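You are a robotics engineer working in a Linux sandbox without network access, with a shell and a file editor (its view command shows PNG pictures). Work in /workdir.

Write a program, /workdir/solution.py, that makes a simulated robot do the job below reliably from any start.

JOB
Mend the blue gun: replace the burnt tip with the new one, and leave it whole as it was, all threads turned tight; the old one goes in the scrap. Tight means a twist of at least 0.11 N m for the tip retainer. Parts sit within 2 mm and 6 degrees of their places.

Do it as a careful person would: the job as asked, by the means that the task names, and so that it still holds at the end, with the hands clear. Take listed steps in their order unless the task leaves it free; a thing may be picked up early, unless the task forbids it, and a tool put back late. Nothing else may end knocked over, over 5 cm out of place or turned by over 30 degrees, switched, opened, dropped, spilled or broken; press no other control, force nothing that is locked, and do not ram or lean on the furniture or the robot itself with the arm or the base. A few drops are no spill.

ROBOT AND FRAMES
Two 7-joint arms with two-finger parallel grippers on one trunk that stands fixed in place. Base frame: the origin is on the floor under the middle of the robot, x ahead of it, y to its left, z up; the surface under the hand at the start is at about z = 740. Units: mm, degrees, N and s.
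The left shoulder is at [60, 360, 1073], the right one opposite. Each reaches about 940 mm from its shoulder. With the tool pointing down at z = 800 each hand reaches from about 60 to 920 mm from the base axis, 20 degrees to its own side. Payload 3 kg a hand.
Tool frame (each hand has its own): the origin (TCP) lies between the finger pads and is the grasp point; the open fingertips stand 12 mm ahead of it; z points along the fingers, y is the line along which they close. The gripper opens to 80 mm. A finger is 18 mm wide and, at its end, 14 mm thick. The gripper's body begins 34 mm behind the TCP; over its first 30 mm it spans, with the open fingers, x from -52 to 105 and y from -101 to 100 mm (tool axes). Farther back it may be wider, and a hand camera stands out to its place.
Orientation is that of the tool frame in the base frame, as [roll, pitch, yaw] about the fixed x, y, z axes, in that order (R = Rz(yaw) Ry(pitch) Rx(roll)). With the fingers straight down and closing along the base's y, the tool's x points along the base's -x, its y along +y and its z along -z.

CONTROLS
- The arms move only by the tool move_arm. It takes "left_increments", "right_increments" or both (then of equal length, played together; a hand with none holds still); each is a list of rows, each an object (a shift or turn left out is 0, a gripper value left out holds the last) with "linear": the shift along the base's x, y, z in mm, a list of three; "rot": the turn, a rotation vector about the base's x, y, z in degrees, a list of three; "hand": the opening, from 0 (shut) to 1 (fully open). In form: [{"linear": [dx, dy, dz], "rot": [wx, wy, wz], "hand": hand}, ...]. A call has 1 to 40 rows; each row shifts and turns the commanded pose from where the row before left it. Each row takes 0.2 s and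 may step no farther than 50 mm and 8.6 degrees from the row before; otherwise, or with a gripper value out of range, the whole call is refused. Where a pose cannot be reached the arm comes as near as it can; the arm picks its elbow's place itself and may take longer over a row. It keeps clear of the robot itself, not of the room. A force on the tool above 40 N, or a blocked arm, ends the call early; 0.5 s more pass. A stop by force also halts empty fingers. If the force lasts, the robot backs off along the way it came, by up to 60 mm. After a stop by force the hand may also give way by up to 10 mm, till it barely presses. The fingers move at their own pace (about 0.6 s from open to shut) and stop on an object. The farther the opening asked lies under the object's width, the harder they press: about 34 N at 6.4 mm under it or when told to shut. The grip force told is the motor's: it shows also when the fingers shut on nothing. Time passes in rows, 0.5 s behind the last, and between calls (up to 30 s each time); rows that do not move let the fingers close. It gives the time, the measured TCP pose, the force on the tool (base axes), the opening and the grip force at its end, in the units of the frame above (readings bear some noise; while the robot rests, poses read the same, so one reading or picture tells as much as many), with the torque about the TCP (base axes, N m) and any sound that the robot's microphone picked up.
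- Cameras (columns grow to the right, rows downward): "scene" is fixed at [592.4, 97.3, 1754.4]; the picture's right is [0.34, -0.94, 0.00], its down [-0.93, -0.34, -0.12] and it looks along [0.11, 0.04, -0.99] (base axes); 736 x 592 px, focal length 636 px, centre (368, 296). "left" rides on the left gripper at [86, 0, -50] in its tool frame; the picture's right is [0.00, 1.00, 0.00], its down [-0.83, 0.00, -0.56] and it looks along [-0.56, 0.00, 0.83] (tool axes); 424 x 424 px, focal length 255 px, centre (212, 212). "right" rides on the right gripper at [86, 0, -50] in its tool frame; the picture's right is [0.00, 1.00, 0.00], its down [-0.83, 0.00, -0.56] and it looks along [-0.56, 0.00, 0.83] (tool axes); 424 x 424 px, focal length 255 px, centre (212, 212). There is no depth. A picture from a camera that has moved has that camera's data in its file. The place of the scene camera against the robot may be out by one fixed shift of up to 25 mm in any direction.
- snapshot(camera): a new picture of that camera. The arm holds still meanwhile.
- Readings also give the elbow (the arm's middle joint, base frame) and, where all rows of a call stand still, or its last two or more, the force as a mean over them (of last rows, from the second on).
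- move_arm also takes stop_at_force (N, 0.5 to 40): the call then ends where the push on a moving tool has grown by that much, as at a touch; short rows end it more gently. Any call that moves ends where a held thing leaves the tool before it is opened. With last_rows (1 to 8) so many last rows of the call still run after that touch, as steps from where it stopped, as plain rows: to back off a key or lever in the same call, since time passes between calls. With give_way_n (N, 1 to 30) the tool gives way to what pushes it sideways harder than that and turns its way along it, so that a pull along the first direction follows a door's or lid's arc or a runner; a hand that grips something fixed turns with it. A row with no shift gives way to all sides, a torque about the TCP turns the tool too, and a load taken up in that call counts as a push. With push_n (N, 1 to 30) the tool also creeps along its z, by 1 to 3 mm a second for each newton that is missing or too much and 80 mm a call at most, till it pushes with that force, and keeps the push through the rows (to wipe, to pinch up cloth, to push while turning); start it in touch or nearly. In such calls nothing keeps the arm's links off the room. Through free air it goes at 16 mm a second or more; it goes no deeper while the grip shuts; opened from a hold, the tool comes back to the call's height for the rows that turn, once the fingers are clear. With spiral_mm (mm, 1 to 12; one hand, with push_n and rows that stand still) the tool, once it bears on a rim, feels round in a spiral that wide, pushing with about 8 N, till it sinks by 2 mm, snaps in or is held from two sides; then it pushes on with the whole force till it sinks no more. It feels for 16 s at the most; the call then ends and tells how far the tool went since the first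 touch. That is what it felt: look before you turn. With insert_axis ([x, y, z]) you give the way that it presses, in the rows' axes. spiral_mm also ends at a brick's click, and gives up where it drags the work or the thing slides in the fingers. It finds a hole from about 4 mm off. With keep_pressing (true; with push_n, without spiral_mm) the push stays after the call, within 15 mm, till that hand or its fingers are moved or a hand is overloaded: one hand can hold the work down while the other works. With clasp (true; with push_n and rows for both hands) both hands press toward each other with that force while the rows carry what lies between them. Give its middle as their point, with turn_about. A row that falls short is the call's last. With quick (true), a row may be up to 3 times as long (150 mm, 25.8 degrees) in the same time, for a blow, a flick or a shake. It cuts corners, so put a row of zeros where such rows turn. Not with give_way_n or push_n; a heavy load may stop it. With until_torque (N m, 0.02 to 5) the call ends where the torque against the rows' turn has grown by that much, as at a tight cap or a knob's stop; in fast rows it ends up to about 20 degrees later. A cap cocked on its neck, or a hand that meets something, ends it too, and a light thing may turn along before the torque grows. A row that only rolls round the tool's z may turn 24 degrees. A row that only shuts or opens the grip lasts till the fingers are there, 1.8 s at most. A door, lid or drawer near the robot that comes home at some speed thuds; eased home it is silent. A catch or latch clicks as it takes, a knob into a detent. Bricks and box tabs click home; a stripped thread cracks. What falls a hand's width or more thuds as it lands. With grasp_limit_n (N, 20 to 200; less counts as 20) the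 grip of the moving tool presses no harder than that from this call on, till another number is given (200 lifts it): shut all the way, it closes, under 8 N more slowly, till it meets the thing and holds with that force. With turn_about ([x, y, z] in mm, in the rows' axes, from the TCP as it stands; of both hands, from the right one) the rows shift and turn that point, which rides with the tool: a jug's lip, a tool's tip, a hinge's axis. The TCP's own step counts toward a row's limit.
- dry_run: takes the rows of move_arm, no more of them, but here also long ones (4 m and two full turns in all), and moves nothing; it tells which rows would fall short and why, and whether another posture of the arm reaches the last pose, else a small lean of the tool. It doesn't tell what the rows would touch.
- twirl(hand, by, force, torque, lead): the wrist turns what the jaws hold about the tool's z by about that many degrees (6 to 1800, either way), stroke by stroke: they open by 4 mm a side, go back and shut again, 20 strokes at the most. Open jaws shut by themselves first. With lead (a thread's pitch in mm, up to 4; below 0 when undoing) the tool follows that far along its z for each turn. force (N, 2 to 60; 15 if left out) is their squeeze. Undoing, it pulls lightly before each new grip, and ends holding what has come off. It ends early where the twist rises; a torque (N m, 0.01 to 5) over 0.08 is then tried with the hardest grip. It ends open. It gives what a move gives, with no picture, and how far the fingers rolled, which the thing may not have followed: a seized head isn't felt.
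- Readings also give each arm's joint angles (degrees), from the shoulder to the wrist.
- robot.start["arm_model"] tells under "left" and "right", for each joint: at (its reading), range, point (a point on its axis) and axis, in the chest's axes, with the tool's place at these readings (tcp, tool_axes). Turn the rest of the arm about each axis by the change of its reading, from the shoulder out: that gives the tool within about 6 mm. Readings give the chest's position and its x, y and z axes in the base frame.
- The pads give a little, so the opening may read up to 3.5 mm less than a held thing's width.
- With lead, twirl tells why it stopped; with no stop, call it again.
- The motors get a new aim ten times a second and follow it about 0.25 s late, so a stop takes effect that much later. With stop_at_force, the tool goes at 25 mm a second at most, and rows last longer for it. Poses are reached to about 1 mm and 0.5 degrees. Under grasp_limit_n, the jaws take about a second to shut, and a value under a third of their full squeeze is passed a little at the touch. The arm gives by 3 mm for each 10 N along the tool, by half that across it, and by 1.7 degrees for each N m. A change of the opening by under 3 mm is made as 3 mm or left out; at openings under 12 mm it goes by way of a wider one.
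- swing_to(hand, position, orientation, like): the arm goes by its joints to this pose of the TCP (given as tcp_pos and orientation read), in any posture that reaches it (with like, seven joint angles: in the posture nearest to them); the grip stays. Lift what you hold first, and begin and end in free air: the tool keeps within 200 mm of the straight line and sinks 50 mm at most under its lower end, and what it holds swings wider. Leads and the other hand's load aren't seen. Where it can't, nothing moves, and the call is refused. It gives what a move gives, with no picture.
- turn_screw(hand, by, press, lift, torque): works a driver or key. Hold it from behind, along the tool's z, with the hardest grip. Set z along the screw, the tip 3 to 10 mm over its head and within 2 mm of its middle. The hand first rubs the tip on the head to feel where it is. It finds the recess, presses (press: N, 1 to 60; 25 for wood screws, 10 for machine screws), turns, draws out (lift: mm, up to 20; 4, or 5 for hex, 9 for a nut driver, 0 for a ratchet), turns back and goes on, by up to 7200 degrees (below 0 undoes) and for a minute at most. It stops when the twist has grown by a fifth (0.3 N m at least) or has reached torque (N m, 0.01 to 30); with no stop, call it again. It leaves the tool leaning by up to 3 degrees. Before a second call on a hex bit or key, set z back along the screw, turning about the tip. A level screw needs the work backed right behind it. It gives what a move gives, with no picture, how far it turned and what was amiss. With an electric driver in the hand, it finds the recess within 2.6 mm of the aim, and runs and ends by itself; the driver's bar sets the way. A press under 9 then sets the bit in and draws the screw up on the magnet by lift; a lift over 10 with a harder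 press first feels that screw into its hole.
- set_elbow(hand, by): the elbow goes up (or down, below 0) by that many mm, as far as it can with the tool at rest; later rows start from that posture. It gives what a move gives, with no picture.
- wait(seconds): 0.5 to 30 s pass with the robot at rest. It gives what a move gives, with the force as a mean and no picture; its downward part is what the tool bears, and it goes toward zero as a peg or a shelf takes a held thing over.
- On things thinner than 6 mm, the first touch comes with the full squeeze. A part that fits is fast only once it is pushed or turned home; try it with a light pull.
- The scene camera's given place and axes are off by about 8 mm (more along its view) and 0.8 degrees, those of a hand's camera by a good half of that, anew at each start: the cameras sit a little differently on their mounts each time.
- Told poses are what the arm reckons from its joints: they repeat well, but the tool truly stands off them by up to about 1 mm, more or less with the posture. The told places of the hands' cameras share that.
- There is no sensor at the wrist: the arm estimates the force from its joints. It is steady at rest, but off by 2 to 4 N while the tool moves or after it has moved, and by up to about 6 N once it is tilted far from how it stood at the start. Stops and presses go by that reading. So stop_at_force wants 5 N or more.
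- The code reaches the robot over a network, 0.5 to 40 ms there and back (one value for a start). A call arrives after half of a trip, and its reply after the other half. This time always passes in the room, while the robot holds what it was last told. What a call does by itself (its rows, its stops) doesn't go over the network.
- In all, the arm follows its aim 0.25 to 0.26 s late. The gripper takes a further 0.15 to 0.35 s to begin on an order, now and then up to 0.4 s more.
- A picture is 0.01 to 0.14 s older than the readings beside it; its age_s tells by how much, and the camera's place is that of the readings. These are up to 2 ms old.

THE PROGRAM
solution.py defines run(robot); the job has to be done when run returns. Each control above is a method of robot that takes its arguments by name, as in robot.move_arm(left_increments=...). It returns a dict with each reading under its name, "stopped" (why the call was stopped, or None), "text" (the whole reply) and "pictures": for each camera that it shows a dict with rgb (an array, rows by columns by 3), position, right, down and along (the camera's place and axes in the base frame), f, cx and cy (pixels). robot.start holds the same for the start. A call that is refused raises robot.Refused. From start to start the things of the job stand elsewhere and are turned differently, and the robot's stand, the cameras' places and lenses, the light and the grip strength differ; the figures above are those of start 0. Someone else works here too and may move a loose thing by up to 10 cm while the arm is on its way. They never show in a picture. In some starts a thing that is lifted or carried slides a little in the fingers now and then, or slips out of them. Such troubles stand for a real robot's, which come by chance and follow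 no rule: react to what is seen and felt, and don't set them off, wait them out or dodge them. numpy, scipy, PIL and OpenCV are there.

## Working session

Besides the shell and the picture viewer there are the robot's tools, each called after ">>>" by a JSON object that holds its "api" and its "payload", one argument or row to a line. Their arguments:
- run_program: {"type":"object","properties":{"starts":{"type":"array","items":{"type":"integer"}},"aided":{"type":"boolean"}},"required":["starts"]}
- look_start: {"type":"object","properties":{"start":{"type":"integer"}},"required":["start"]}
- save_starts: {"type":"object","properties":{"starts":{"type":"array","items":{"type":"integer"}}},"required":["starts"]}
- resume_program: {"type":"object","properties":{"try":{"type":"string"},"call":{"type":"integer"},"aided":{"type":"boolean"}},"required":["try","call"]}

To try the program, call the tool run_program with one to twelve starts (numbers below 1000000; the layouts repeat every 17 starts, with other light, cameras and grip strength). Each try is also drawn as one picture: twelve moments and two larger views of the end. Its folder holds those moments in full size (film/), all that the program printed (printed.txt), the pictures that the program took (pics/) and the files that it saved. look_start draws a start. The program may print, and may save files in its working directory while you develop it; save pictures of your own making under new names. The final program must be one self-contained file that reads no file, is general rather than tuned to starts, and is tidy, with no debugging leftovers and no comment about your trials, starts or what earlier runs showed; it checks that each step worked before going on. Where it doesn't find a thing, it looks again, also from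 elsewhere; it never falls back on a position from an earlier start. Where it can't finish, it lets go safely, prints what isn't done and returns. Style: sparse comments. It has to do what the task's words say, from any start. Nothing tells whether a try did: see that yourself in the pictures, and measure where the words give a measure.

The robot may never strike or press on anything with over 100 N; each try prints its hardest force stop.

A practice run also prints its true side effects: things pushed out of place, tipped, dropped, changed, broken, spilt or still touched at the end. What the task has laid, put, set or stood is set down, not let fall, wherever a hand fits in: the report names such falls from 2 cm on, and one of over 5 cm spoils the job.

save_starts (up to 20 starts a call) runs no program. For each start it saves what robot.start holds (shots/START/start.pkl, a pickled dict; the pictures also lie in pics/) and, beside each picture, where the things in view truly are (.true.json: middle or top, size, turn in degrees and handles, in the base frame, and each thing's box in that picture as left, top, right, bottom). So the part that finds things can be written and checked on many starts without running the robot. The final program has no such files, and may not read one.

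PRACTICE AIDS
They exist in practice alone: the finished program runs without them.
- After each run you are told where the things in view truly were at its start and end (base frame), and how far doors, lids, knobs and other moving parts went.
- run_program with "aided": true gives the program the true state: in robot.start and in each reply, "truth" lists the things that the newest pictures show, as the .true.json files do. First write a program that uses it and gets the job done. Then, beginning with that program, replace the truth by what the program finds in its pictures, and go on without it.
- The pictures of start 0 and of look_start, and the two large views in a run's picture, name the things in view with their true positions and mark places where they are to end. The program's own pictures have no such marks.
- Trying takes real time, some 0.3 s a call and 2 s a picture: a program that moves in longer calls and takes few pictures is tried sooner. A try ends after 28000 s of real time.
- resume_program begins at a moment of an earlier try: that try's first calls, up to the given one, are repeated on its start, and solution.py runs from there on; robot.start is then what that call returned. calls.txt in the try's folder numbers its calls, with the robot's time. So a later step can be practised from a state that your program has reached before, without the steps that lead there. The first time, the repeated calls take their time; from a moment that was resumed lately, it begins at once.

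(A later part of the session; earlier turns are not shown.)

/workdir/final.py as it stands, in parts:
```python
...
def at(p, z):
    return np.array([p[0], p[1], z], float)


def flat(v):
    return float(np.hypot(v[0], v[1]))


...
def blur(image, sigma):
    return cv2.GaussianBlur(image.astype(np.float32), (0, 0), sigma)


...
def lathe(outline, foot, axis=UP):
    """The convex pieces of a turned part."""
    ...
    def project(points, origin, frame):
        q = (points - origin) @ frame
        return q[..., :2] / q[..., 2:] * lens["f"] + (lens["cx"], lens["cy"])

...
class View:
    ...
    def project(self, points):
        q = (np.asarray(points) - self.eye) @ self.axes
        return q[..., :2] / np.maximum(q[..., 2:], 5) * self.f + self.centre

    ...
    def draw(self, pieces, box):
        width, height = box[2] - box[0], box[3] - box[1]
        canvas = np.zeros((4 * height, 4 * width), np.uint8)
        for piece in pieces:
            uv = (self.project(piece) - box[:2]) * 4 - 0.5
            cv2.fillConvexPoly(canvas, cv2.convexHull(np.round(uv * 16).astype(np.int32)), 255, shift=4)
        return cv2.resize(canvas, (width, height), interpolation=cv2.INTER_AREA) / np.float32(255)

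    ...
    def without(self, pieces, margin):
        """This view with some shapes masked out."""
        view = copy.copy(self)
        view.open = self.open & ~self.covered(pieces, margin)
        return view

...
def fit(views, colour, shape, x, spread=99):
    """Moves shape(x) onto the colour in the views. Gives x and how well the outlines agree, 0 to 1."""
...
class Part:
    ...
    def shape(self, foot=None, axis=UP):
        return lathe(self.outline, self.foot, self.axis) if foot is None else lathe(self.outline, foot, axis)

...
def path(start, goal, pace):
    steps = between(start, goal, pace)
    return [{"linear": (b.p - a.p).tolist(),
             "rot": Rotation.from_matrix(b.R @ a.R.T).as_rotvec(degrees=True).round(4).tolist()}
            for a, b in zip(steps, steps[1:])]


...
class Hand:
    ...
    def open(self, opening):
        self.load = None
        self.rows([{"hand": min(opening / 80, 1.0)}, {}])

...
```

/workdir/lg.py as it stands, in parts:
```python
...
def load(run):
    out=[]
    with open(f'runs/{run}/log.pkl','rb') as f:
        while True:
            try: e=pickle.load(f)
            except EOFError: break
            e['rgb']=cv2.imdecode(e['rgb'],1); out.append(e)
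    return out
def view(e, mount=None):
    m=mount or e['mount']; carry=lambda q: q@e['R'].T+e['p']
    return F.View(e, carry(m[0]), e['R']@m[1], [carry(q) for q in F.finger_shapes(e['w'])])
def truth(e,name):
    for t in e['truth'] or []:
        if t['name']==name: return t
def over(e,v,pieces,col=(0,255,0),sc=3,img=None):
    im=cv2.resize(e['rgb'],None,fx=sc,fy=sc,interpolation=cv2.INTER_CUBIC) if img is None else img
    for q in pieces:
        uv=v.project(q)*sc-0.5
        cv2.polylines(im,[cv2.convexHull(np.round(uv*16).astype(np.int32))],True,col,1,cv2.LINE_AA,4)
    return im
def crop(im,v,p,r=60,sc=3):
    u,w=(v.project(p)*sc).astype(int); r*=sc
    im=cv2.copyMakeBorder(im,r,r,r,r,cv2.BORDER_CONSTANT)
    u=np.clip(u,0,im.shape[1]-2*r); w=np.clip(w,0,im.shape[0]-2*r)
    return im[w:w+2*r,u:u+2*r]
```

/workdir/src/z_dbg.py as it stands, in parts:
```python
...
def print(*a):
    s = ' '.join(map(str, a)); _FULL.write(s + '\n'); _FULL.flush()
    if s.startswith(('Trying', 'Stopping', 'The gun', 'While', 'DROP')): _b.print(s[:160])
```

```bash
cd /workdir; ls runs; grep -n "check_hold\|PIC" runs/016_start8/full.txt | cut -c1-230 | head -60; cat u3.py; cat u4.py; cat mont.py
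```

```text
002_start1
003_start0
004_start0
005_start0
006_start0
007_start0
008_start0
009_start0
010_start0
011_start102
011_start103
011_start104
011_start105
011_start106
011_start107
011_start109
011_start110
011_start112
011_start114
011_start115
011_start117
012_start0
012_start2
012_start3
012_start8
013_start0
014_start0
015_start0
015_start2
015_start5
015_start8
016_start0
016_start10
016_start2
016_start8
1:   PIC 0 survey
2:   PIC 1 survey
5:   PIC 2 survey | new tip (788, -58, 761) tilt 0 yaw -114 | gas nozzle (730, 90, 856) tilt 0 yaw -90 | scrap (885, 124, 744) tilt None yaw -108 | tip holder (708, -8, 747) tilt 0 yaw -73
8:   PIC 3 survey | burnt tip (730, 90, 869) tilt 0 yaw -90
14:   PIC 4 measure_gun
17:   PIC 5 measure_gun
29:   PIC 6 park/check_hold | tip retainer (730, 90, 856) tilt 0 yaw -90 | gas nozzle (639, 117, 947) tilt 0 yaw -90
30:   >> check_hold base [ 0.   0.  45.9] pitch 0 sure True nozzle at [639.1 117.  947.4] err [0.1 0.  0.4] true tilt 0
47:   PIC 7 park/check_hold | tip retainer (654, 298, 919) tilt 0 yaw -89 | gas nozzle (639, 117, 778) tilt 0 yaw -90
48:   >> check_hold base [ 0.   0.  14.4] pitch 0 sure True retainer at [654.5 297.5 918.8] err [ 0.5 -0.5 -0.2] true tilt 0
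62:   PIC 8 scrap/check_hold | burnt tip (882, 135, 929) tilt 20 yaw -120
63:   >> check_hold base [ 0.1  0.  36.1] pitch 0 sure True burnt tip at [883.7 134.3 928.1] err [ 1.7 -0.7 -0.9] true tilt 20
71:   PIC 9 scrap/seen_in_tray | burnt tip (881, 139, 750) tilt 94 yaw -106
75:   PIC 10 pick_up/locate
78:   PIC 11 pick_up/locate
84:   PIC 12 pick_up/close_on
92:   PIC 13 set_on/check_hold | new tip (742, 117, 903) tilt 0 yaw -91
93:   >> check_hold base [ 8.   0.  33.7] pitch -15 sure True new tip at [742.4 116.8 902.1] err [ 0.4 -0.2 -0.9] true tilt 0
101:   PIC 14 seat_tip/seen_on_gun | new tip (730, 90, 869) tilt 0 yaw -91
105:   PIC 15 pick_up/locate | tip retainer (655, 298, 749) tilt 0 yaw -90
108:   PIC 16 pick_up/locate
114:   PIC 17 pick_up/close_on
120:   PIC 18 set_on/check_hold | tip retainer (730, 120, 927) tilt 0 yaw -90
121:   >> check_hold base [15.7  0.   8. ] pitch 0 sure False retainer at [715.  119.7 932.5] err [-15.   -0.3   5.5] true tilt 0
124:   PIC 19 park/check_hold | tip retainer (661, 277, 916) tilt 0 yaw -90
125:   >> check_hold base [15.7  0.   8. ] pitch 0 sure False retainer at [645.7 276.7 921.7] err [-15.3  -0.3   5.7] true tilt 0
134:   PIC 20 pick_up/locate | tip retainer (661, 267, 749) tilt 0 yaw -83
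137:   PIC 21 pick_up/locate
144:   PIC 22 pick_up/close_on
150:   PIC 23 set_on/check_hold | tip retainer (731, 119, 926) tilt 0 yaw -82
151:   >> check_hold base [15.4  0.   8.4] pitch 0 sure False retainer at [715.4 118.5 931.7] err [-15.6  -0.5   5.7] true tilt 0
154:   PIC 24 park/check_hold | tip retainer (661, 277, 915) tilt 0 yaw -82
155:   >> check_hold base [15.4  0.   8.4] pitch 0 sure False retainer at [646.1 276.5 920.7] err [-14.9  -0.5   5.7] true tilt 0
165:   PIC 25 pick_up/locate | tip retainer (662, 278, 749) tilt 0 yaw -82
168:   PIC 26 pick_up/locate
175:   PIC 27 pick_up/close_on | tip retainer (610, 290, 749) tilt 0 yaw -83
180:   PIC 28 pick_up/locate
184:   PIC 29 pick_up/locate
187:   PIC 30 pick_up/locate
194:   PIC 31 pick_up/close_on
200:   PIC 32 set_on/check_hold | tip retainer (730, 119, 927) tilt 0 yaw -78
201:   >> check_hold base [15.8  0.   7.7] pitch 0 sure False retainer at [714.6 119.  932.6] err [-15.4  -0.    5.6] true tilt 0
204:   PIC 33 park/check_hold | tip retainer (662, 277, 916) tilt 0 yaw -78
205:   >> check_hold base [15.8  0.   7.7] pitch 0 sure False retainer at [646.  276.4 921.6] err [-16.   -0.6   5.6] true tilt 0
214:   PIC 34 pick_up/locate | tip retainer (662, 277, 749) tilt 0 yaw -75
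217:   PIC 35 pick_up/locate
224:   PIC 36 pick_up/close_on
230:   PIC 37 set_on/check_hold | tip retainer (730, 121, 926) tilt 0 yaw -75
231:   >> check_hold base [15.7  0.   7.9] pitch 0 sure False retainer at [714.6 120.2 932. ] err [-15.4  -0.8   6. ] true tilt 0
234:   PIC 38 park/check_hold | tip retainer (662, 278, 915) tilt 0 yaw -75
235:   >> check_hold base [15.7  0.   7.9] pitch 0 sure False retainer at [646.5 277.3 921.2] err [-15.5  -0.7   6.2] true tilt 0
244:   PIC 39 pick_up/locate | tip retainer (662, 277, 749) tilt 0 yaw -75
247:   PIC 40 pick_up/locate
254:   PIC 41 pick_up/close_on
260:   PIC 42 set_on/check_hold | tip retainer (731, 120, 927) tilt 0 yaw -75
261:   >> check_hold base [15.6  0.   7.6] pitch 0 sure False retainer at [715.1 119.  932.6] err [-15.9  -1.    5.6] true tilt 0
264:   PIC 43 park/check_hold | tip retainer (661, 279, 916) tilt 0 yaw -75
265:   >> check_hold base [15.6  0.   7.6] pitch 0 sure False retainer at [645.6 278.5 921.6] err [-15.4  -0.5   5.6] true tilt 0
274:   PIC 44 pick_up/locate | tip retainer (662, 278, 749) tilt 0 yaw -75
277:   PIC 45 pick_up/locate
from lg import *
L=load('015_start8'); V=[view(L[i]) for i in (13,14,15,16)]
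def ray(k,xy):
    v=V[k]; u,w=(v.project(np.array([730,170,760]))*3).astype(int); r=375; n=424*3+2*r
    u=np.clip(u,0,n-2*r); w=np.clip(w,0,n-2*r)
    px=(np.array(xy)-[750*(k%2),750*(k//2)]+[u-r,w-r]+0.5)/3
    d=v.axes@np.r_[(px-v.centre)/v.f,1]; return v.eye,d/np.linalg.norm(d)
P={'trig front':[(378,388),(1146,388),(358,1183),(1125,1160)],'trig rear':[(518,390),(1163,503),(374,968),(1314,1160)],
'clamp1':[(250,382),(1113,272),(352,1312),(957,1145)],'clamp2':[(572,388),(1168,540),(390,860),(1382,1150)],
'bolt1':[(98,454),(990,110),(420,1422),None],'bolt2':[(571,459),(1100,553),(520,803),None],'corner':[(76,479),(953,88),(448,1437),None],
'corner2':[(588,485),(1080,572),None,(1392,1240)],'clamp2 corner':[(557,455),(1118,556),(480,880),(1360,1230)]}
for n,ps in P.items():
    A=np.zeros((3,3));b=np.zeros(3)
    for k,p in enumerate(ps):
        if p: o,d=ray(k,p); M=np.eye(3)-np.outer(d,d); A+=M;b+=M@o
    q=np.linalg.solve(A,b)-[730,90,740]; print(n,'u %.1f v %.1f z %.1f'%(q[1],-q[0],q[2]))
from lg import *
ims=[]
ST=[(0,6.5),(14,6.5),(14,7.6),(26,7.6)]
for run,i,g in (('015_start2',14,(780.3,-60.3)),('015_start2',24,(780.3,-60.3)),('015_start0',20,(730,89.4)),('015_start0',25,(730,89.4))):
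    e=load(run)[i]; v=view(e)
    im=over(e,v,F.lathe(ST,np.array([*g,830.]))+F.lathe([(-25,16),(-12,16),(-12,13),(0,13)],np.array([*g,830.])),sc=4)
    ims.append(crop(im,v,np.array([*g,850]),55,4))
    ims.append(crop(cv2.cvtColor(cv2.resize((v.colour['brass']*255).astype(np.uint8),None,fx=4,fy=4),cv2.COLOR_GRAY2RGB),v,np.array([*g,850]),55,4))
cv2.imwrite('m.png',np.vstack([np.hstack(ims[k::2]) for k in (0,1)])[...,::-1])
import glob,os
a=np.linspace(0,2*np.pi,24,endpoint=False); ring=np.c_[np.cos(a),np.sin(a),0*a]
P=F.Part("retainer", F.RETAINER, "brass", 20.8, 14.5, 847, "gun")
for run in ['015_start0','015_start2','015_start5','015_start8']:
    for i,e in enumerate(load(run)):
        t=truth(e,'tip retainer')
        if t and t['centre'][2]<755 and not e['load'] and e['p'][2]<940:
            v=view(e); c=np.array(t['centre'],float)
            if not v.shows(P.shape(F.at(c,740))[0]).all(): continue
            x,s=F.fit([v],'brass',lambda x:P.shape(F.at(x,740)),c[:2])
            top=F.at(x,758.5); red=e['rgb'][...,0].astype(np.float32)
            prof=np.array([F.sample(red,v.project(top+r*ring)) for r in (3,4,5,6,6.5,7,8,8.7,9.5)])
            print(run,i,e['name'],t['tilt'],round(s,2),np.median(prof,1).round(),np.median(prof[3]/prof[7]).round(2))
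import sys,pickle,cv2,numpy as np
def mont(ims,name,cols=3,sc=1.5):
    ims=[cv2.resize(i,None,fx=sc,fy=sc,interpolation=cv2.INTER_CUBIC) for i in ims]
    while len(ims)%cols: ims.append(ims[0]*0)
    cv2.imwrite(name,np.vstack([np.hstack(ims[i:i+cols]) for i in range(0,len(ims),cols)])[...,::-1])
if __name__=='__main__':
    L=pickle.load(open(sys.argv[1]+'/log.pkl','rb'))
    idx=eval(sys.argv[2]) if len(sys.argv)>2 else range(len(L))
    sc=float(sys.argv[3]) if len(sys.argv)>3 else 1.0
    cols=int(sys.argv[4]) if len(sys.argv)>4 else 4
    ims=[]
    for i in idx:
        im=L[i]['rgb'].copy(); cv2.putText(im,f"{i} {L[i].get('name') or ''}",(3,14),0,0.45,(255,255,0),1); ims.append(im)
    mont(ims,'pics/m.png',cols,sc)
```

```bash
cd /workdir; cat > u5.py <<'E'
from lg import *
P={'nozzle':F.Part("nozzle", F.NOZZLE, "copper", 31.9, 46, 818, "gun"),'retainer':F.Part("retainer", F.RETAINER, "brass", 20.8, 14.5, 847, "gun"),
'burnt tip':F.Part("burnt tip", F.TIP, "burnt", 9.2, 33, 848, "gun"),'new tip':F.Part("new tip", F.TIP, "copper", 9.2, 28, 848, None)}
if __name__=='__main__':
  ims=[]
  for run,i in (('016_start8',7),('016_start8',18),('016_start8',8),('016_start2',24),('016_start10',6)):
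    e=load(run)[i]; v=view(e); part=P[e['load']]
    foot=e['R']@e['base']+e['p']; ax=e['R']@e['axis']
    im=over(e,v,part.shape(foot,ax),sc=2)
    ims.append(crop(im,v,e['p'],95,2))
    c=cv2.cvtColor(cv2.resize((v.colour[part.colour]*255).astype(np.uint8),None,fx=2,fy=2),cv2.COLOR_GRAY2RGB)
    c[...,2]=np.maximum(c[...,2],cv2.resize((~v.open).astype(np.uint8)*120,None,fx=2,fy=2))
    ims.append(crop(c,v,e['p'],95,2))
  cv2.imwrite('m.png',np.vstack([np.hstack(ims[k::2]) for k in (0,1)])[...,::-1])
E
python3 u5.py
```

```text
(no output)
```

View /workdir/m.png

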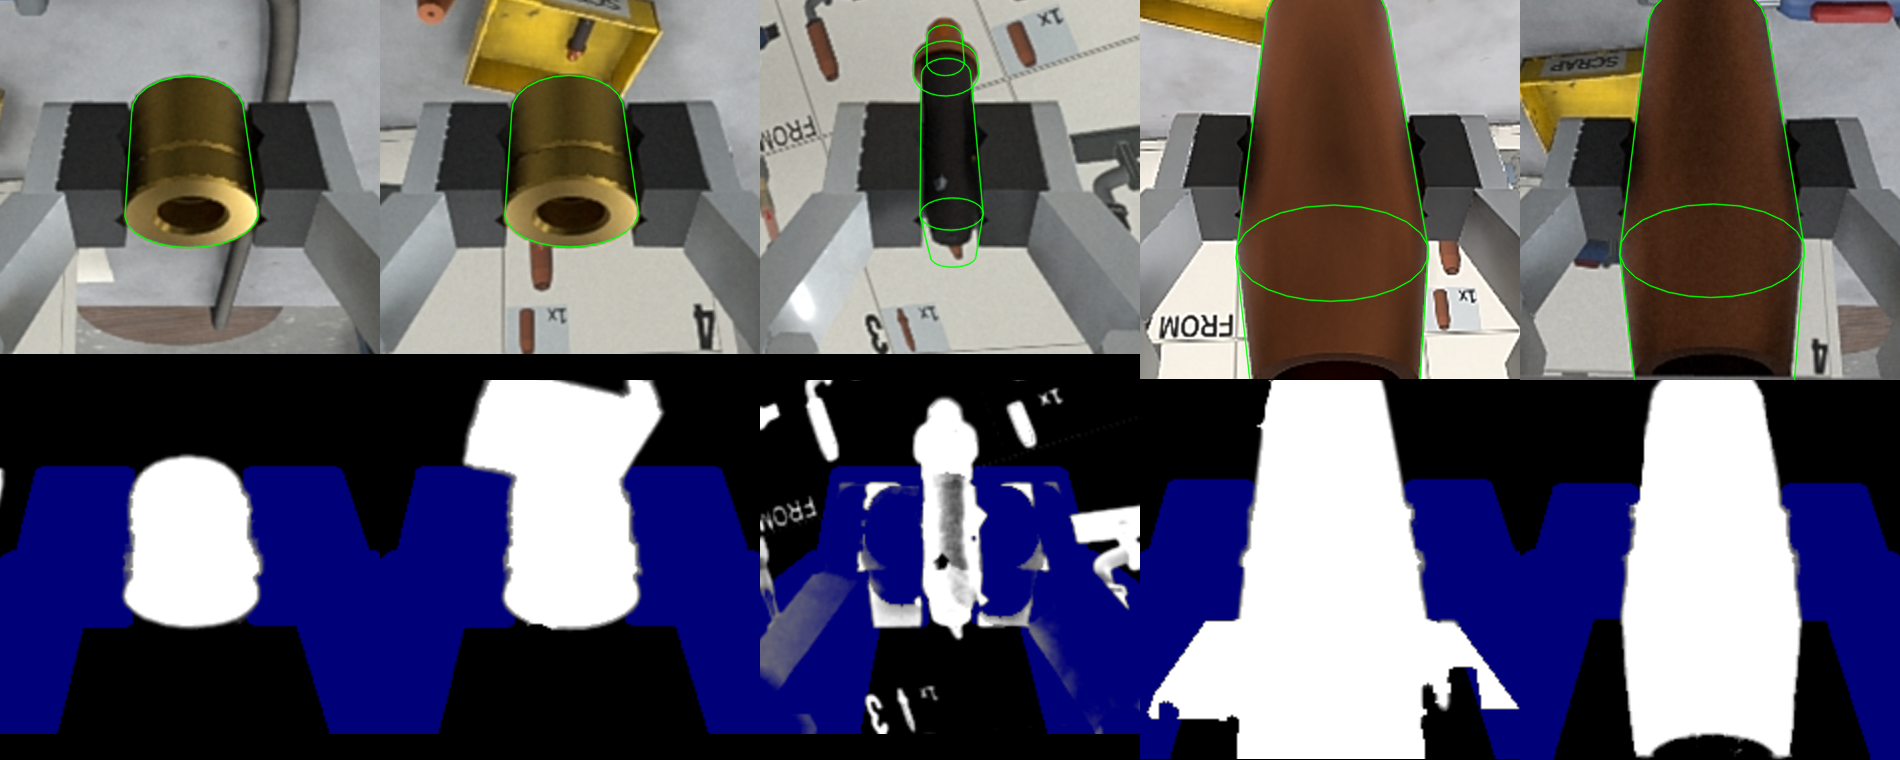

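```bash
cd /workdir; cat > u6.py <<'E'
from lg import *
from u5 import P
import glob,os,time
NAMES = {'nozzle': 'gas nozzle', 'retainer': 'tip retainer', 'burnt tip': 'burnt tip', 'new tip': 'new tip'}
S=[]
for d in sorted(glob.glob('runs/01[2-9]*')+glob.glob('runs/02*')):
    run=os.path.basename(d)
    try: L=load(run)
    except Exception as ex: continue
    n=0
    for i,e in enumerate(L):
        if not isinstance(e,dict) or not e.get('load') or 'check_hold' not in e['name']: continue
        t=truth(e,NAMES[e['load']])
        if not t: continue
        if run=='016_start8' and i>45: continue
        c=(np.array(t['centre'],float)-e['p'])@e['R']
        S.append((run,i,e,c))
        print(run,i,e['load'],'tilt',t['tilt'],'true mid',c.round(1),'axis',e.get('axis'),'base',e.get('base'))
pickle.dump(S,open('holds.pkl','wb'))
E
python3 u6.py | cut -c1-170
```

```text
012_start0 6 nozzle tilt 0 true mid [-0.1  0.1 10. ] axis None base None
012_start0 7 retainer tilt 1 true mid [-0.7  0.1  6. ] axis None base None
012_start0 8 burnt tip tilt 36 true mid [ 0.1 -0.3 14.7] axis None base None
012_start0 13 new tip tilt 0 true mid [ 0.3  0.4 13.4] axis None base None
012_start0 26 retainer tilt 0 true mid [1.  0.  6.1] axis None base None
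012_start0 31 nozzle tilt 1 true mid [0.3 1.  9.9] axis None base None
012_start2 6 nozzle tilt 0 true mid [ 0.3  0.1 10.1] axis None base None
012_start2 7 retainer tilt 0 true mid [0.3 0.6 7.1] axis None base None
012_start2 8 burnt tip tilt 19 true mid [ 0.6  0.2 14.2] axis None base None
012_start2 13 new tip tilt 0 true mid [ 1.5  0.1 14.1] axis None base None
012_start2 20 retainer tilt 0 true mid [1.9 0.5 5.9] axis None base None
012_start2 21 retainer tilt 0 true mid [1.8 0.3 6.2] axis None base None
012_start3 6 nozzle tilt 0 true mid [ 0.2  0.2 10.3] axis None base None
012_start3 7 retainer tilt 0 true mid [0.4 0.4 6. ] axis None base None
012_start3 8 burnt tip tilt 5 true mid [ 0.   0.  13.5] axis None base None
012_start3 13 new tip tilt 1 true mid [ 2.1 -0.1 13.5] axis None base None
012_start3 19 retainer tilt 0 true mid [3.9 0.4 6.3] axis None base None
012_start8 6 nozzle tilt 0 true mid [0.3 0.8 9.7] axis None base None
012_start8 7 retainer tilt 0 true mid [0.7 0.2 7.6] axis None base None
012_start8 8 burnt tip tilt 20 true mid [ 0.6 -0.3 12.4] axis None base None
012_start8 13 new tip tilt 0 true mid [ 1.1  0.2 13.5] axis None base None
012_start8 17 new tip tilt 2 true mid [ 1.8  0.6 22.2] axis None base None
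012_start8 18 new tip tilt 3 true mid [ 2.3  0.5 22.8] axis None base None
012_start8 19 new tip tilt 8 true mid [ 2.7  0.3 20.9] axis None base None
012_start8 20 new tip tilt 14 true mid [ 4.2  0.9 20.7] axis None base None
015_start0 6 nozzle tilt 0 true mid [-0.2  0.1  8.3] axis [ 0.  0. -1.] base [ 0.16 -0.   46.25]
015_start0 9 retainer tilt 0 true mid [0.1 0.5 6.6] axis [ 0.  0. -1.] base [-0.02 -0.   14.64]
015_start0 10 burnt tip tilt 0 true mid [ 0.1  0.2 12.3] axis [ 0.  0. -1.] base [ 0.06 -0.   33.16]
015_start0 14 burnt tip tilt 21 true mid [-1.2 -0.3 14.5] axis [ 0.  0. -1.] base [-0.16  0.   33.05]
015_start0 19 new tip tilt 0 true mid [-0.3  0.8  6.5] axis [ 0.  0. -1.] base [ 0.02 -0.   27.88]
015_start0 24 retainer tilt 0 true mid [-0.1  0.4  5.2] axis [ 0.  0. -1.] base [-0.24 -0.   14.45]
015_start0 26 retainer tilt 0 true mid [0.1 0.1 7.4] axis [ 0.  0. -1.] base [ 0.28 -0.   14.58]
015_start2 6 nozzle tilt 0 true mid [-0.1  0.2  8. ] axis [ 0.  0. -1.] base [-0.42  0.   45.81]
015_start2 7 retainer tilt 0 true mid [0.7 0.3 4. ] axis [ 0.  0. -1.] base [-0.01 -0.   14.38]
015_start2 8 burnt tip tilt 20 true mid [ 0.4  0.2 11.5] axis [ 0.  0. -1.] base [-0.06 -0.   32.95]
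015_start2 13 new tip tilt 0 true mid [ 1.3 -0.4  6.5] axis [ 0.  0. -1.] base [ 0.07 -0.   27.88]
015_start2 23 retainer tilt 180 true mid [0.4 0.3 4.4] axis [ 0.  0. -1.] base [ 0.12 -0.   14.38]
015_start5 6 nozzle tilt 0 true mid [ 0.6 -0.7  9.4] axis [ 0.  0. -1.] base [ 0.08  0.   46.44]
015_start5 7 retainer tilt 0 true mid [ 0.5 -0.6  6.1] axis [ 0.  0. -1.] base [ 0.19  0.   14.71]
015_start5 8 burnt tip tilt 5 true mid [ 0.6 -0.3 12.4] axis [ 0.  0. -1.] base [-0.18  0.   33.15]
015_start5 13 new tip tilt 0 true mid [-0.5 -0.2  6.3] axis [ 0.  0. -1.] base [-0.11  0.   28.04]
015_start5 18 retainer tilt 0 true mid [0.7 0.1 4.7] axis [ 0.  0. -1.] base [ 0.16 -0.   14.55]
015_start5 26 nozzle tilt 0 true mid [ 1.  -0.8  7.6] axis [ 0.  0. -1.] base [-0.09 -0.   45.82]
015_start8 6 nozzle tilt 0 true mid [0.4 0.9 8.3] axis [ 0.  0. -1.] base [ 0.08 -0.   45.9 ]
015_start8 7 retainer tilt 0 true mid [-0.5  0.3  4.2] axis [ 0.  0. -1.] base [ 0.1   0.   14.48]
015_start8 8 burnt tip tilt 21 true mid [ 0.6 -0.4 11.3] axis [ 0.  0. -1.] base [ 0.18  0.   32.86]
016_start0 6 nozzle tilt 0 true mid [-0.1  0.1  8.1] axis [ 0.  0. -1.] base [ 0.05  0.   46.  ]
016_start0 7 retainer tilt 1 true mid [-0.3  0.2  5.2] axis [ 0.  0. -1.] base [ 0.14  0.   14.38]
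016_start0 8 burnt tip tilt 0 true mid [-0.7  0.  11.4] axis [ 0.  0. -1.] base [-0.07 -0.   32.97]
016_start0 12 burnt tip tilt 25 true mid [ 0.3  0.2 10.6] axis [ 0.  0. -1.] base [ 0.02 -0.   32.67]
016_start0 17 new tip tilt 0 true mid [-0.2  0.3  5.8] axis [ 0.  0. -1.] base [-0.07  0.   27.82]
016_start0 22 retainer tilt 0 true mid [-0.4  0.4  4.8] axis [ 0.  0. -1.] base [ 0.01 -0.   14.38]
016_start0 28 nozzle tilt 0 true mid [-0.1 -0.1  8.2] axis [ 0.  0. -1.] base [-0.01  0.   45.97]
016_start10 6 nozzle tilt 0 true mid [ 0.9 -0.4  7.2] axis [ 0.  0. -1.] base [ 0.09 -0.   45.79]
016_start10 7 retainer tilt 0 true mid [-0.6 -0.1  5.8] axis [ 0.  0. -1.] base [ 0.15 -0.   14.62]
016_start10 8 burnt tip tilt 20 true mid [-0.2 -0.3 11.3] axis [ 0.  0. -1.] base [-0.03  0.   32.97]
016_start10 13 new tip tilt 0 true mid [0.1 0.2 5.3] axis [ 0.  0. -1.] base [ 0.11  0.   27.67]
016_start10 17 new tip tilt 0 true mid [0.2 0.2 5.4] axis [ 0.  0. -1.] base [-0.16  0.   27.73]
016_start10 22 retainer tilt 0 true mid [ 0.1 -0.2  4.8] axis [ 0.  0. -1.] base [-0.02 -0.   14.44]
016_start10 30 nozzle tilt 0 true mid [-0.2  0.   9. ] axis [ 0.  0. -1.] base [-0.13 -0.   46.15]
016_start2 6 nozzle tilt 0 true mid [0.6 0.1 7.2] axis [ 0.  0. -1.] base [ 0.02 -0.   45.91]
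016_start2 7 retainer tilt 1 true mid [ 1.3 -0.1  5.6] axis [ 0.  0. -1.] base [ 0.11 -0.   14.47]
016_start2 8 burnt tip tilt 20 true mid [ 0.5  0.2 11.8] axis [ 0.  0. -1.] base [-0.04  0.   32.97]
016_start2 13 new tip tilt 0 true mid [ 0.3 -0.2  6.5] axis [ 0.  0. -1.] base [-0.08 -0.   27.91]
016_start2 18 retainer tilt 0 true mid [0.6 0.6 4.6] axis [ 0.  0. -1.] base [-0.04 -0.   14.38]
016_start2 24 nozzle tilt 0 true mid [ 1.  -0.1  8. ] axis [ 0.  0. -1.] base [ 0.01 -0.   45.97]
016_start8 6 nozzle tilt 0 true mid [ 0.1 -0.   8.3] axis [ 0.  0. -1.] base [ 0.03 -0.   45.85]
016_start8 7 retainer tilt 0 true mid [0.5 0.5 4.9] axis [ 0.  0. -1.] base [ 0.03  0.   14.38]
016_start8 8 burnt tip tilt 20 true mid [ 1.5 -0.2 13.2] axis [ 0.  0. -1.] base [ 0.06  0.   33.12]
016_start8 13 new tip tilt 0 true mid [ 2.6  0.1 11.9] axis [-0.26 -0.   -0.97] base [ 8.03  0.   33.71]
016_start8 18 retainer tilt 0 true mid [0.7 0.2 4.3] axis [ 0.  0. -1.] base [ 0.15  0.   14.44]
016_start8 19 retainer tilt 0 true mid [0.4 0.3 4.5] axis [ 0.  0. -1.] base [15.74  0.    8.04]
016_start8 23 retainer tilt 0 true mid [-0.2  0.4  4.9] axis [ 0.  0. -1.] base [ 0.04  0.   14.53]
016_start8 24 retainer tilt 0 true mid [0.5 0.4 4.9] axis [ 0.  0. -1.] base [15.39  0.    8.44]
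016_start8 32 retainer tilt 0 true mid [0.4 0.  4.1] axis [ 0.  0. -1.] base [-0.04  0.   14.35]
016_start8 33 retainer tilt 0 true mid [-0.2  0.6  4.1] axis [ 0.  0. -1.] base [15.75  0.    7.69]
016_start8 37 retainer tilt 0 true mid [0.3 0.8 4.7] axis [ 0.  0. -1.] base [ 0.1   0.   14.38]
016_start8 38 retainer tilt 0 true mid [0.2 0.7 4.9] axis [ 0.  0. -1.] base [15.69  0.    7.89]
016_start8 42 retainer tilt 0 true mid [-0.3  0.9  4. ] axis [ 0.  0. -1.] base [ 0.09 -0.   14.23]
016_start8 43 retainer tilt 0 true mid [0.2 0.4 4. ] axis [ 0.  0. -1.] base [15.61  0.    7.6 ]
```

```bash
cd /workdir; cat > u7.py <<'E'
from lg import *
from u5 import P
import time
S=pickle.load(open('holds.pkl','rb'))
def prep(e,v):
    level=np.log(F.blur(e['rgb'],0.8)+12)
    v.slopes=np.gradient(level,axis=(0,1))
def match(v,colour,pieces,cap=0.1):
    uv=v.project(np.vstack(pieces))
    low,high=(np.clip(b,0,v.size).astype(int) for b in (uv.min(0)-4,uv.max(0)+5))
    part=np.s_[low[1]:high[1],low[0]:high[0]]
    if (high-low).min()<3: return 0,0
    mask=v.draw(pieces,(*low,*high))
    dv,du=np.gradient(F.blur(mask,0.6))
    keep=v.open[part]
    across=np.linalg.norm(v.slopes[0][part]*dv[...,None]+v.slopes[1][part]*du[...,None],axis=2)/(np.hypot(du,dv)+1e-6)
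    weight=abs(dv)*keep
    inside=mask*keep
    return (weight*np.minimum(across/cap,1)).sum()/(weight.sum()+1), (inside*v.colour[colour][part]).sum()/(inside.sum()+1)
if __name__=='__main__':
  out=[]
  for run,i,e,c in S:
    if 'mount' not in e: print(run,e.keys()); continue
    v=view(e); prep(e,v); part=P[e['load']]
    axis=e.get('axis',-F.UP); base=c*[1,0,1]-axis*part.length/2
    if run>='015' and abs(e['base'][0])<9: base=e['base']
    t=time.time()
    ss=np.arange(-20,20.1,0.5)
    sc=np.array([match(v,part.colour,part.shape(e['R']@(base-s*axis)+e['p'],e['R']@axis)) for s in ss])
    tot=sc[:,0]*sc[:,1]
    k=tot.argmax(); second=tot[abs(ss-ss[k])>3].max()
    print(run,i,e['load'],'slide',ss[k],'edge %.2f share %.2f tot %.2f second %.2f at %.1f'%(*sc[k],tot[k],second,ss[tot==second][0]),'%.2fs'%(time.time()-t))
E
python3 u7.py | sort -k3,3 -s | cut -c1-170
```

```text
012_start0 8 burnt tip slide 1.0 edge 0.83 share 0.74 tot 0.62 second 0.43 at -2.5 0.04s
012_start2 8 burnt tip slide 0.5 edge 0.85 share 0.98 tot 0.84 second 0.66 at 4.0 0.03s
012_start3 8 burnt tip slide 0.0 edge 0.75 share 0.92 tot 0.69 second 0.49 at 3.5 0.04s
012_start8 8 burnt tip slide -1.0 edge 0.69 share 0.70 tot 0.49 second 0.34 at 3.0 0.04s
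015_start0 10 burnt tip slide 1.5 edge 0.75 share 0.93 tot 0.69 second 0.53 at -2.0 0.04s
015_start0 14 burnt tip slide 3.0 edge 0.87 share 0.96 tot 0.83 second 0.56 at -1.5 0.04s
015_start2 8 burnt tip slide 1.0 edge 0.74 share 0.98 tot 0.72 second 0.46 at 19.5 0.04s
015_start5 8 burnt tip slide 1.5 edge 0.83 share 0.94 tot 0.78 second 0.56 at 6.5 0.04s
015_start8 8 burnt tip slide 0.5 edge 0.75 share 0.66 tot 0.50 second 0.36 at -5.5 0.04s
016_start0 8 burnt tip slide 1.0 edge 0.71 share 0.92 tot 0.66 second 0.49 at -2.5 0.04s
016_start0 12 burnt tip slide -9.5 edge 0.77 share 0.98 tot 0.76 second 0.72 at -0.5 0.04s
016_start10 8 burnt tip slide 0.5 edge 0.76 share 0.93 tot 0.71 second 0.43 at -3.0 0.04s
016_start2 8 burnt tip slide 1.0 edge 0.73 share 0.96 tot 0.70 second 0.42 at -2.5 0.04s
016_start8 8 burnt tip slide 2.5 edge 0.84 share 0.81 tot 0.69 second 0.34 at -1.0 0.04s
012_start0 13 new tip slide 0.5 edge 0.89 share 0.95 tot 0.84 second 0.61 at -3.5 0.04s
012_start2 13 new tip slide -2.0 edge 0.92 share 0.97 tot 0.90 second 0.56 at -8.5 0.03s
012_start3 13 new tip slide -2.0 edge 0.79 share 0.92 tot 0.72 second 0.55 at -5.5 0.04s
012_start8 13 new tip slide -0.5 edge 0.78 share 0.91 tot 0.71 second 0.47 at 3.5 0.04s
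012_start8 17 new tip slide 0.5 edge 0.84 share 0.91 tot 0.77 second 0.70 at -3.0 0.04s
012_start8 18 new tip slide 0.0 edge 0.90 share 0.93 tot 0.84 second 0.67 at 3.5 0.04s
012_start8 19 new tip slide 2.5 edge 0.88 share 0.94 tot 0.83 second 0.73 at -1.0 0.04s
012_start8 20 new tip slide 1.0 edge 0.83 share 0.96 tot 0.80 second 0.77 at 5.0 0.04s
015_start0 19 new tip slide 1.0 edge 0.71 share 0.93 tot 0.65 second 0.35 at -10.0 0.04s
015_start2 13 new tip slide -1.0 edge 0.87 share 0.87 tot 0.76 second 0.43 at 2.5 0.04s
015_start5 13 new tip slide 1.0 edge 0.89 share 0.92 tot 0.82 second 0.48 at 4.5 0.04s
016_start0 17 new tip slide 0.5 edge 0.70 share 0.93 tot 0.65 second 0.37 at -9.5 0.04s
016_start10 13 new tip slide 0.5 edge 0.69 share 0.92 tot 0.64 second 0.50 at -10.0 0.04s
016_start10 17 new tip slide 0.0 edge 0.72 share 0.92 tot 0.66 second 0.33 at 3.5 0.04s
016_start2 13 new tip slide -1.0 edge 0.87 share 0.88 tot 0.77 second 0.44 at 3.0 0.04s
016_start8 13 new tip slide 0.0 edge 0.74 share 0.93 tot 0.69 second 0.40 at 7.0 0.04s
012_start0 6 nozzle slide 0.0 edge 0.96 share 0.98 tot 0.93 second 0.67 at 3.5 0.10s
012_start0 31 nozzle slide 0.5 edge 0.97 share 0.99 tot 0.97 second 0.48 at -3.0 0.10s
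012_start2 6 nozzle slide 0.0 edge 0.96 share 0.98 tot 0.95 second 0.76 at 7.0 0.08s
012_start3 6 nozzle slide -1.0 edge 0.95 share 0.89 tot 0.84 second 0.55 at 2.5 0.09s
012_start8 6 nozzle slide 0.0 edge 0.97 share 0.98 tot 0.95 second 0.56 at -3.5 0.10s
015_start0 6 nozzle slide -0.5 edge 0.95 share 0.98 tot 0.94 second 0.62 at 6.5 0.10s
015_start2 6 nozzle slide -0.5 edge 0.96 share 0.98 tot 0.94 second 0.73 at 3.5 0.09s
015_start5 6 nozzle slide 0.0 edge 0.96 share 0.98 tot 0.94 second 0.56 at -3.5 0.09s
015_start5 26 nozzle slide 0.0 edge 0.97 share 0.98 tot 0.96 second 0.69 at 3.5 0.10s
015_start8 6 nozzle slide -0.5 edge 0.97 share 0.98 tot 0.94 second 0.58 at 4.0 0.11s
016_start0 6 nozzle slide 0.5 edge 0.96 share 0.98 tot 0.94 second 0.62 at 4.0 0.11s
016_start0 28 nozzle slide 0.5 edge 0.97 share 0.99 tot 0.96 second 0.50 at -3.0 0.11s
016_start10 6 nozzle slide 0.0 edge 0.95 share 0.91 tot 0.87 second 0.68 at 4.5 0.09s
016_start10 30 nozzle slide 0.0 edge 0.93 share 0.90 tot 0.83 second 0.59 at 4.0 0.08s
016_start2 6 nozzle slide -1.0 edge 0.92 share 0.98 tot 0.90 second 0.49 at 6.5 0.09s
016_start2 24 nozzle slide 0.5 edge 0.97 share 0.99 tot 0.96 second 0.57 at 7.5 0.09s
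016_start8 6 nozzle slide -0.5 edge 0.97 share 0.98 tot 0.95 second 0.66 at 3.0 0.10s
012_start0 7 retainer slide 1.5 edge 0.97 share 0.99 tot 0.95 second 0.73 at 5.0 0.04s
012_start0 26 retainer slide 0.5 edge 0.98 share 0.99 tot 0.97 second 0.37 at 4.0 0.04s
012_start2 7 retainer slide 0.5 edge 0.97 share 0.99 tot 0.96 second 0.36 at 4.0 0.03s
012_start2 20 retainer slide 0.0 edge 0.98 share 0.99 tot 0.97 second 0.37 at -5.5 0.03s
012_start2 21 retainer slide 10.0 edge 0.70 share 0.89 tot 0.62 second 0.59 at 13.5 0.03s
012_start3 7 retainer slide 0.0 edge 0.97 share 0.99 tot 0.96 second 0.52 at 3.5 0.03s
012_start3 19 retainer slide 0.5 edge 0.97 share 0.98 tot 0.95 second 0.38 at 4.5 0.03s
012_start8 7 retainer slide 0.0 edge 0.96 share 0.98 tot 0.94 second 0.53 at 3.5 0.04s
015_start0 9 retainer slide 2.0 edge 0.95 share 0.99 tot 0.94 second 0.40 at 5.5 0.04s
015_start0 24 retainer slide 0.0 edge 0.97 share 0.99 tot 0.96 second 0.37 at 3.5 0.04s
015_start0 26 retainer slide 3.0 edge 0.98 share 0.99 tot 0.97 second 0.42 at -0.5 0.04s
015_start2 7 retainer slide 0.0 edge 0.98 share 1.00 tot 0.97 second 0.39 at 3.5 0.03s
015_start2 23 retainer slide 0.5 edge 0.98 share 0.99 tot 0.98 second 0.64 at -4.0 0.03s
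015_start5 7 retainer slide 2.0 edge 0.97 share 0.99 tot 0.96 second 0.62 at 5.5 0.03s
015_start5 18 retainer slide 0.5 edge 0.98 share 0.99 tot 0.97 second 0.64 at 12.0 0.04s
015_start8 7 retainer slide -0.5 edge 0.97 share 0.98 tot 0.95 second 0.44 at 7.5 0.04s
016_start0 7 retainer slide 0.5 edge 0.97 share 0.99 tot 0.96 second 0.65 at 4.0 0.04s
016_start0 22 retainer slide 0.0 edge 0.98 share 0.99 tot 0.97 second 0.38 at 3.5 0.04s
016_start10 7 retainer slide 1.0 edge 0.97 share 0.98 tot 0.95 second 0.38 at 4.5 0.03s
016_start10 22 retainer slide 0.0 edge 0.97 share 0.99 tot 0.96 second 0.37 at 3.5 0.03s
016_start2 7 retainer slide 1.0 edge 0.98 share 0.99 tot 0.97 second 0.53 at 5.0 0.03s
016_start2 18 retainer slide 0.0 edge 0.98 share 0.99 tot 0.98 second 0.43 at -4.5 0.03s
016_start8 7 retainer slide 0.0 edge 0.98 share 0.99 tot 0.96 second 0.35 at 3.5 0.04s
016_start8 18 retainer slide 0.0 edge 0.95 share 1.00 tot 0.95 second 0.75 at 18.0 0.04s
016_start8 19 retainer slide 0.5 edge 0.98 share 0.99 tot 0.97 second 0.36 at 4.0 0.04s
016_start8 23 retainer slide 0.0 edge 0.94 share 1.00 tot 0.94 second 0.75 at 18.5 0.04s
016_start8 24 retainer slide 0.5 edge 0.96 share 0.98 tot 0.94 second 0.33 at 4.0 0.04s
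016_start8 32 retainer slide -0.5 edge 0.93 share 1.00 tot 0.93 second 0.76 at 17.5 0.04s
016_start8 33 retainer slide 0.5 edge 0.96 share 0.98 tot 0.94 second 0.38 at 4.0 0.04s
016_start8 37 retainer slide 0.0 edge 0.93 share 1.00 tot 0.93 second 0.77 at 17.5 0.04s
016_start8 38 retainer slide 0.0 edge 0.98 share 0.99 tot 0.96 second 0.35 at 3.5 0.04s
016_start8 42 retainer slide -0.5 edge 0.95 share 1.00 tot 0.94 second 0.75 at 17.0 0.04s
016_start8 43 retainer slide 0.5 edge 0.98 share 0.98 tot 0.96 second 0.35 at -7.5 0.04s
```

```bash
cd /workdir; cat > u8.py <<'E'
from lg import *
ims=[load(r)[i]['rgb'] for r,i in (('012_start2',20),('012_start2',21),('016_start0',12),('012_start8',20))]
cv2.imwrite('m.png',np.hstack(ims)[...,::-1])
E
python3 u8.py
```

```text
(no output)
```

View /workdir/m.png

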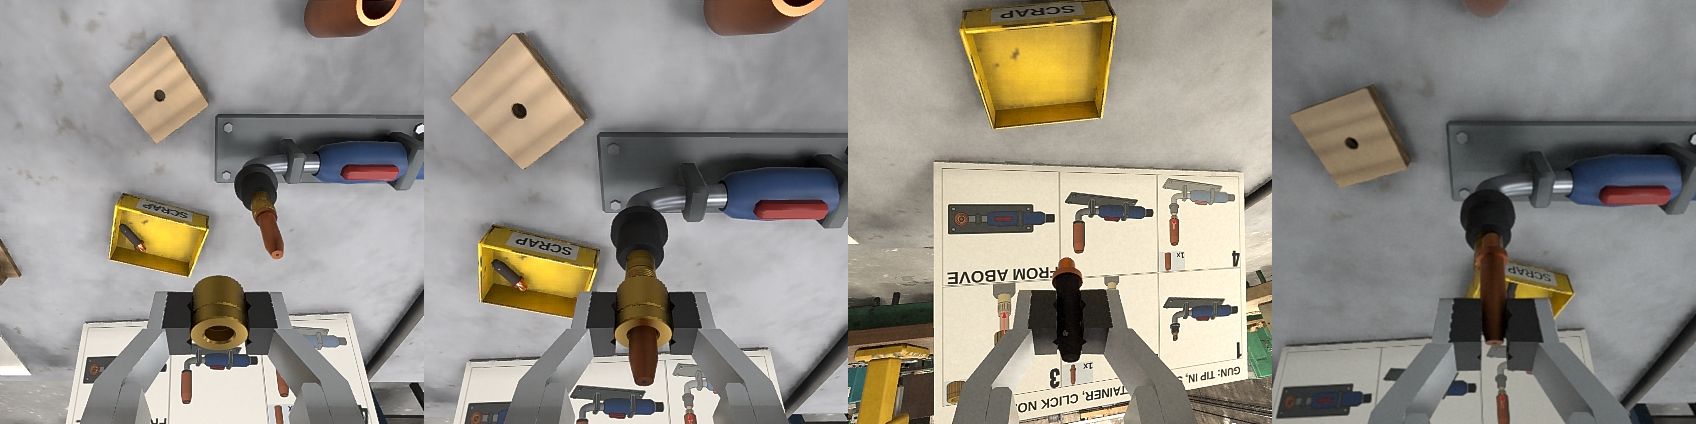

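```bash
cd /workdir; cat > u9.py <<'E'
from lg import *
from u5 import P
from u7 import prep,match
import glob,os,re
NAMES = {'nozzle': 'gas nozzle', 'retainer': 'tip retainer', 'burnt tip': 'burnt tip', 'new tip': 'new tip'}
for d in sorted(glob.glob('runs/01[5-9]*')):
    run=os.path.basename(d); L=load(run)
    txt=open(d+('/full.txt' if os.path.exists(d+'/full.txt') else '/printed.txt')).read()
    m=re.search(r'measure_gun \[(.*?)\] (\S+)',txt); gun=np.array(eval(m[1])); rise=float(m[2])
    for i,e in enumerate(L):
        if 'seen_on_gun' not in e['name']: continue
        v0=view(e); prep(e,v0)
        line=f'{run} {i} '
        for n in ('new tip','retainer','nozzle'):
            part=P[n]; seat=F.at(gun,part.seat+rise); v=v0
            if n=='retainer': v=v0.without(F.lathe([(-10, 6.5), (10, 6.5), (10, 5), (44, 5)], seat), 0)
            ss=np.arange(-4,30,0.5)
            sc=np.array([match(v,part.colour,part.shape(seat+F.UP*s)) for s in ss]); tot=sc.prod(1); k=tot.argmax()
            x, score = max((F.fit([v], part.colour, lambda x: part.shape(seat + x), F.UP * guess, (0.1, 0.1, 99)) for guess in (0, 9)), key=lambda option: option[1])
            t=truth(e,NAMES[n]); tr='-' if not t or F.flat(np.array(t['centre'])-gun)>5 else '%.1f'%(t['centre'][2]-part.length/2-part.seat)
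            line+=f'| {n[:3]} true {tr:>4} edge {ss[k]:4.1f} {tot[k]:.2f} fit {x[2]:4.1f} {score:.2f} '
        print(line)
E
python3 u9.py
```

```text
015_start0 20 | new true -0.5 edge -1.0 0.74 fit  0.4 0.86 | ret true    - edge -4.0 0.02 fit -5.2 0.07 | noz true    - edge -4.0 0.07 fit -16.2 0.19 
015_start0 25 | new true -0.5 edge -0.5 0.40 fit  0.4 0.63 | ret true  2.8 edge  2.5 0.91 fit  2.6 0.92 | noz true    - edge -4.0 0.05 fit -9.2 0.14 
015_start0 27 | new true -0.5 edge  0.0 0.43 fit  0.6 0.63 | ret true  2.8 edge  2.0 0.90 fit  2.4 0.90 | noz true    - edge -4.0 0.05 fit -9.3 0.14 
015_start0 28 | new true -0.5 edge  0.0 0.48 fit  0.9 0.68 | ret true -0.2 edge -0.5 0.89 fit -0.5 0.92 | noz true    - edge -4.0 0.06 fit -9.2 0.15 
015_start2 14 | new true -0.5 edge -1.5 0.73 fit  0.4 0.87 | ret true    - edge -4.0 0.02 fit -5.0 0.06 | noz true    - edge -4.0 0.07 fit -16.5 0.19 
015_start2 24 | new true -0.5 edge -1.0 0.41 fit  0.2 0.46 | ret true 12.8 edge 13.0 0.75 fit 13.1 0.79 | noz true    - edge -4.0 0.05 fit -9.6 0.13 
015_start2 25 | new true -0.5 edge  0.0 0.41 fit  1.5 0.45 | ret true 12.8 edge 14.0 0.72 fit 13.9 0.76 | noz true    - edge -2.0 0.09 fit -9.9 0.15 
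015_start2 26 | new true -0.5 edge -1.0 0.41 fit  0.1 0.47 | ret true 12.8 edge 12.5 0.74 fit 13.0 0.78 | noz true    - edge -4.0 0.05 fit -9.6 0.13 
015_start2 27 | new true -0.5 edge -0.5 0.42 fit  1.5 0.46 | ret true 12.8 edge 14.0 0.70 fit 13.8 0.74 | noz true    - edge -2.5 0.09 fit -9.9 0.14 
015_start5 14 | new true -0.5 edge -1.0 0.67 fit -0.5 0.77 | ret true    - edge 17.5 0.83 fit 25.8 0.54 | noz true    - edge -3.0 0.13 fit -16.7 0.17 
015_start5 19 | new true -0.5 edge  1.0 0.43 fit -0.7 0.60 | ret true  2.8 edge  4.0 0.89 fit 28.0 0.52 | noz true    - edge -4.0 0.11 fit -16.6 0.14 
015_start5 20 | new true -0.5 edge  9.5 0.43 fit  0.6 0.61 | ret true  2.8 edge  3.0 0.89 fit  3.0 0.92 | noz true    - edge -4.0 0.09 fit -8.8 0.13 
015_start5 21 | new true -0.5 edge  1.0 0.49 fit -0.4 0.64 | ret true -0.2 edge  0.5 0.88 fit 28.2 0.52 | noz true    - edge -3.0 0.11 fit -16.5 0.15 
015_start5 22 | new true -0.5 edge  0.5 0.49 fit  0.7 0.66 | ret true -0.2 edge -0.5 0.90 fit -0.1 0.92 | noz true    - edge -4.0 0.09 fit -8.9 0.14 
015_start5 27 | new true -0.5 edge 15.5 0.52 fit 16.4 0.49 | ret true    - edge -4.0 0.00 fit -4.4 0.00 | noz true  6.0 edge  6.0 0.91 fit  6.0 0.95 
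015_start5 28 | new true -0.5 edge  9.0 0.53 fit  9.9 0.51 | ret true    - edge 27.0 0.00 fit -5.1 0.00 | noz true  0.0 edge  0.0 0.91 fit  0.5 0.96 
016_start0 18 | new true -0.5 edge  0.0 0.67 fit  0.7 0.85 | ret true    - edge -4.0 0.02 fit -5.0 0.07 | noz true    - edge -4.0 0.07 fit -16.1 0.19 
016_start0 23 | new true -0.5 edge  0.0 0.43 fit  0.9 0.64 | ret true  2.8 edge  2.5 0.89 fit  2.9 0.91 | noz true    - edge -4.0 0.05 fit -9.4 0.14 
016_start0 24 | new true -0.5 edge  0.0 0.51 fit  0.7 0.67 | ret true -0.2 edge -0.5 0.89 fit -0.6 0.91 | noz true    - edge -4.0 0.06 fit -9.2 0.15 
016_start0 29 | new true -0.5 edge 18.5 0.48 fit 18.5 0.50 | ret true -0.2 edge -4.0 0.00 fit -4.4 0.00 | noz true  8.0 edge  7.5 0.95 fit  7.9 0.97 
016_start0 30 | new true -0.5 edge  9.5 0.50 fit  9.8 0.52 | ret true -0.2 edge -4.0 0.00 fit -5.3 0.00 | noz true  0.0 edge  0.0 0.95 fit  0.2 0.97 
016_start10 18 | new true -0.5 edge -0.5 0.77 fit  1.1 0.87 | ret true    - edge 20.0 0.06 fit -5.2 0.05 | noz true    - edge -4.0 0.10 fit -9.9 0.19 
016_start10 23 | new true -0.5 edge -0.5 0.41 fit  0.9 0.63 | ret true  2.8 edge  3.0 0.90 fit  4.8 0.52 | noz true    - edge -4.0 0.07 fit -9.9 0.14 
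016_start10 24 | new true -0.5 edge -1.0 0.43 fit  0.9 0.60 | ret true  2.8 edge  3.0 0.90 fit  3.6 0.91 | noz true    - edge -4.0 0.07 fit -9.7 0.16 
016_start10 25 | new true -0.5 edge  0.0 0.47 fit  1.6 0.67 | ret true -0.2 edge  0.0 0.90 fit  1.3 0.54 | noz true    - edge -4.0 0.08 fit -10.1 0.15 
016_start10 26 | new true -0.5 edge  0.0 0.54 fit  1.1 0.65 | ret true -0.2 edge  0.5 0.87 fit  0.7 0.89 | noz true    - edge -4.0 0.07 fit -9.9 0.16 
016_start10 31 | new true -0.5 edge 21.0 0.49 fit 20.8 0.48 | ret true -0.2 edge -4.0 0.00 fit -5.1 0.00 | noz true 11.0 edge 10.5 0.93 fit 10.7 0.95 
016_start10 32 | new true -0.5 edge  7.0 0.51 fit  9.9 0.50 | ret true -0.2 edge -4.0 0.00 fit -4.9 0.00 | noz true  0.0 edge -0.5 0.94 fit  0.1 0.95 
016_start2 14 | new true -0.5 edge -1.5 0.70 fit  0.3 0.86 | ret true    - edge -4.0 0.02 fit -5.0 0.07 | noz true    - edge -4.0 0.07 fit -16.5 0.19 
016_start2 19 | new true -0.5 edge -1.0 0.40 fit  0.7 0.63 | ret true  2.8 edge  3.0 0.85 fit  3.1 0.87 | noz true    - edge -4.0 0.06 fit -9.7 0.14 
016_start2 20 | new true -0.5 edge -0.5 0.51 fit  0.7 0.69 | ret true -0.2 edge -0.5 0.83 fit -0.1 0.87 | noz true    - edge -4.0 0.06 fit -9.6 0.15 
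016_start2 25 | new true -0.5 edge 16.0 0.45 fit 16.1 0.48 | ret true -0.2 edge -4.0 0.00 fit -5.2 0.00 | noz true  6.0 edge  5.0 0.91 fit  5.5 0.94 
016_start2 26 | new true -0.5 edge  9.0 0.52 fit  9.4 0.49 | ret true -0.2 edge -4.0 0.00 fit -5.4 0.00 | noz true  0.0 edge -0.5 0.93 fit -0.0 0.96 
016_start8 14 | new true -0.5 edge -1.0 0.71 fit -0.3 0.83 | ret true    - edge 29.5 0.16 fit -5.9 0.05 | noz true    - edge -3.5 0.09 fit -16.9 0.19 
```

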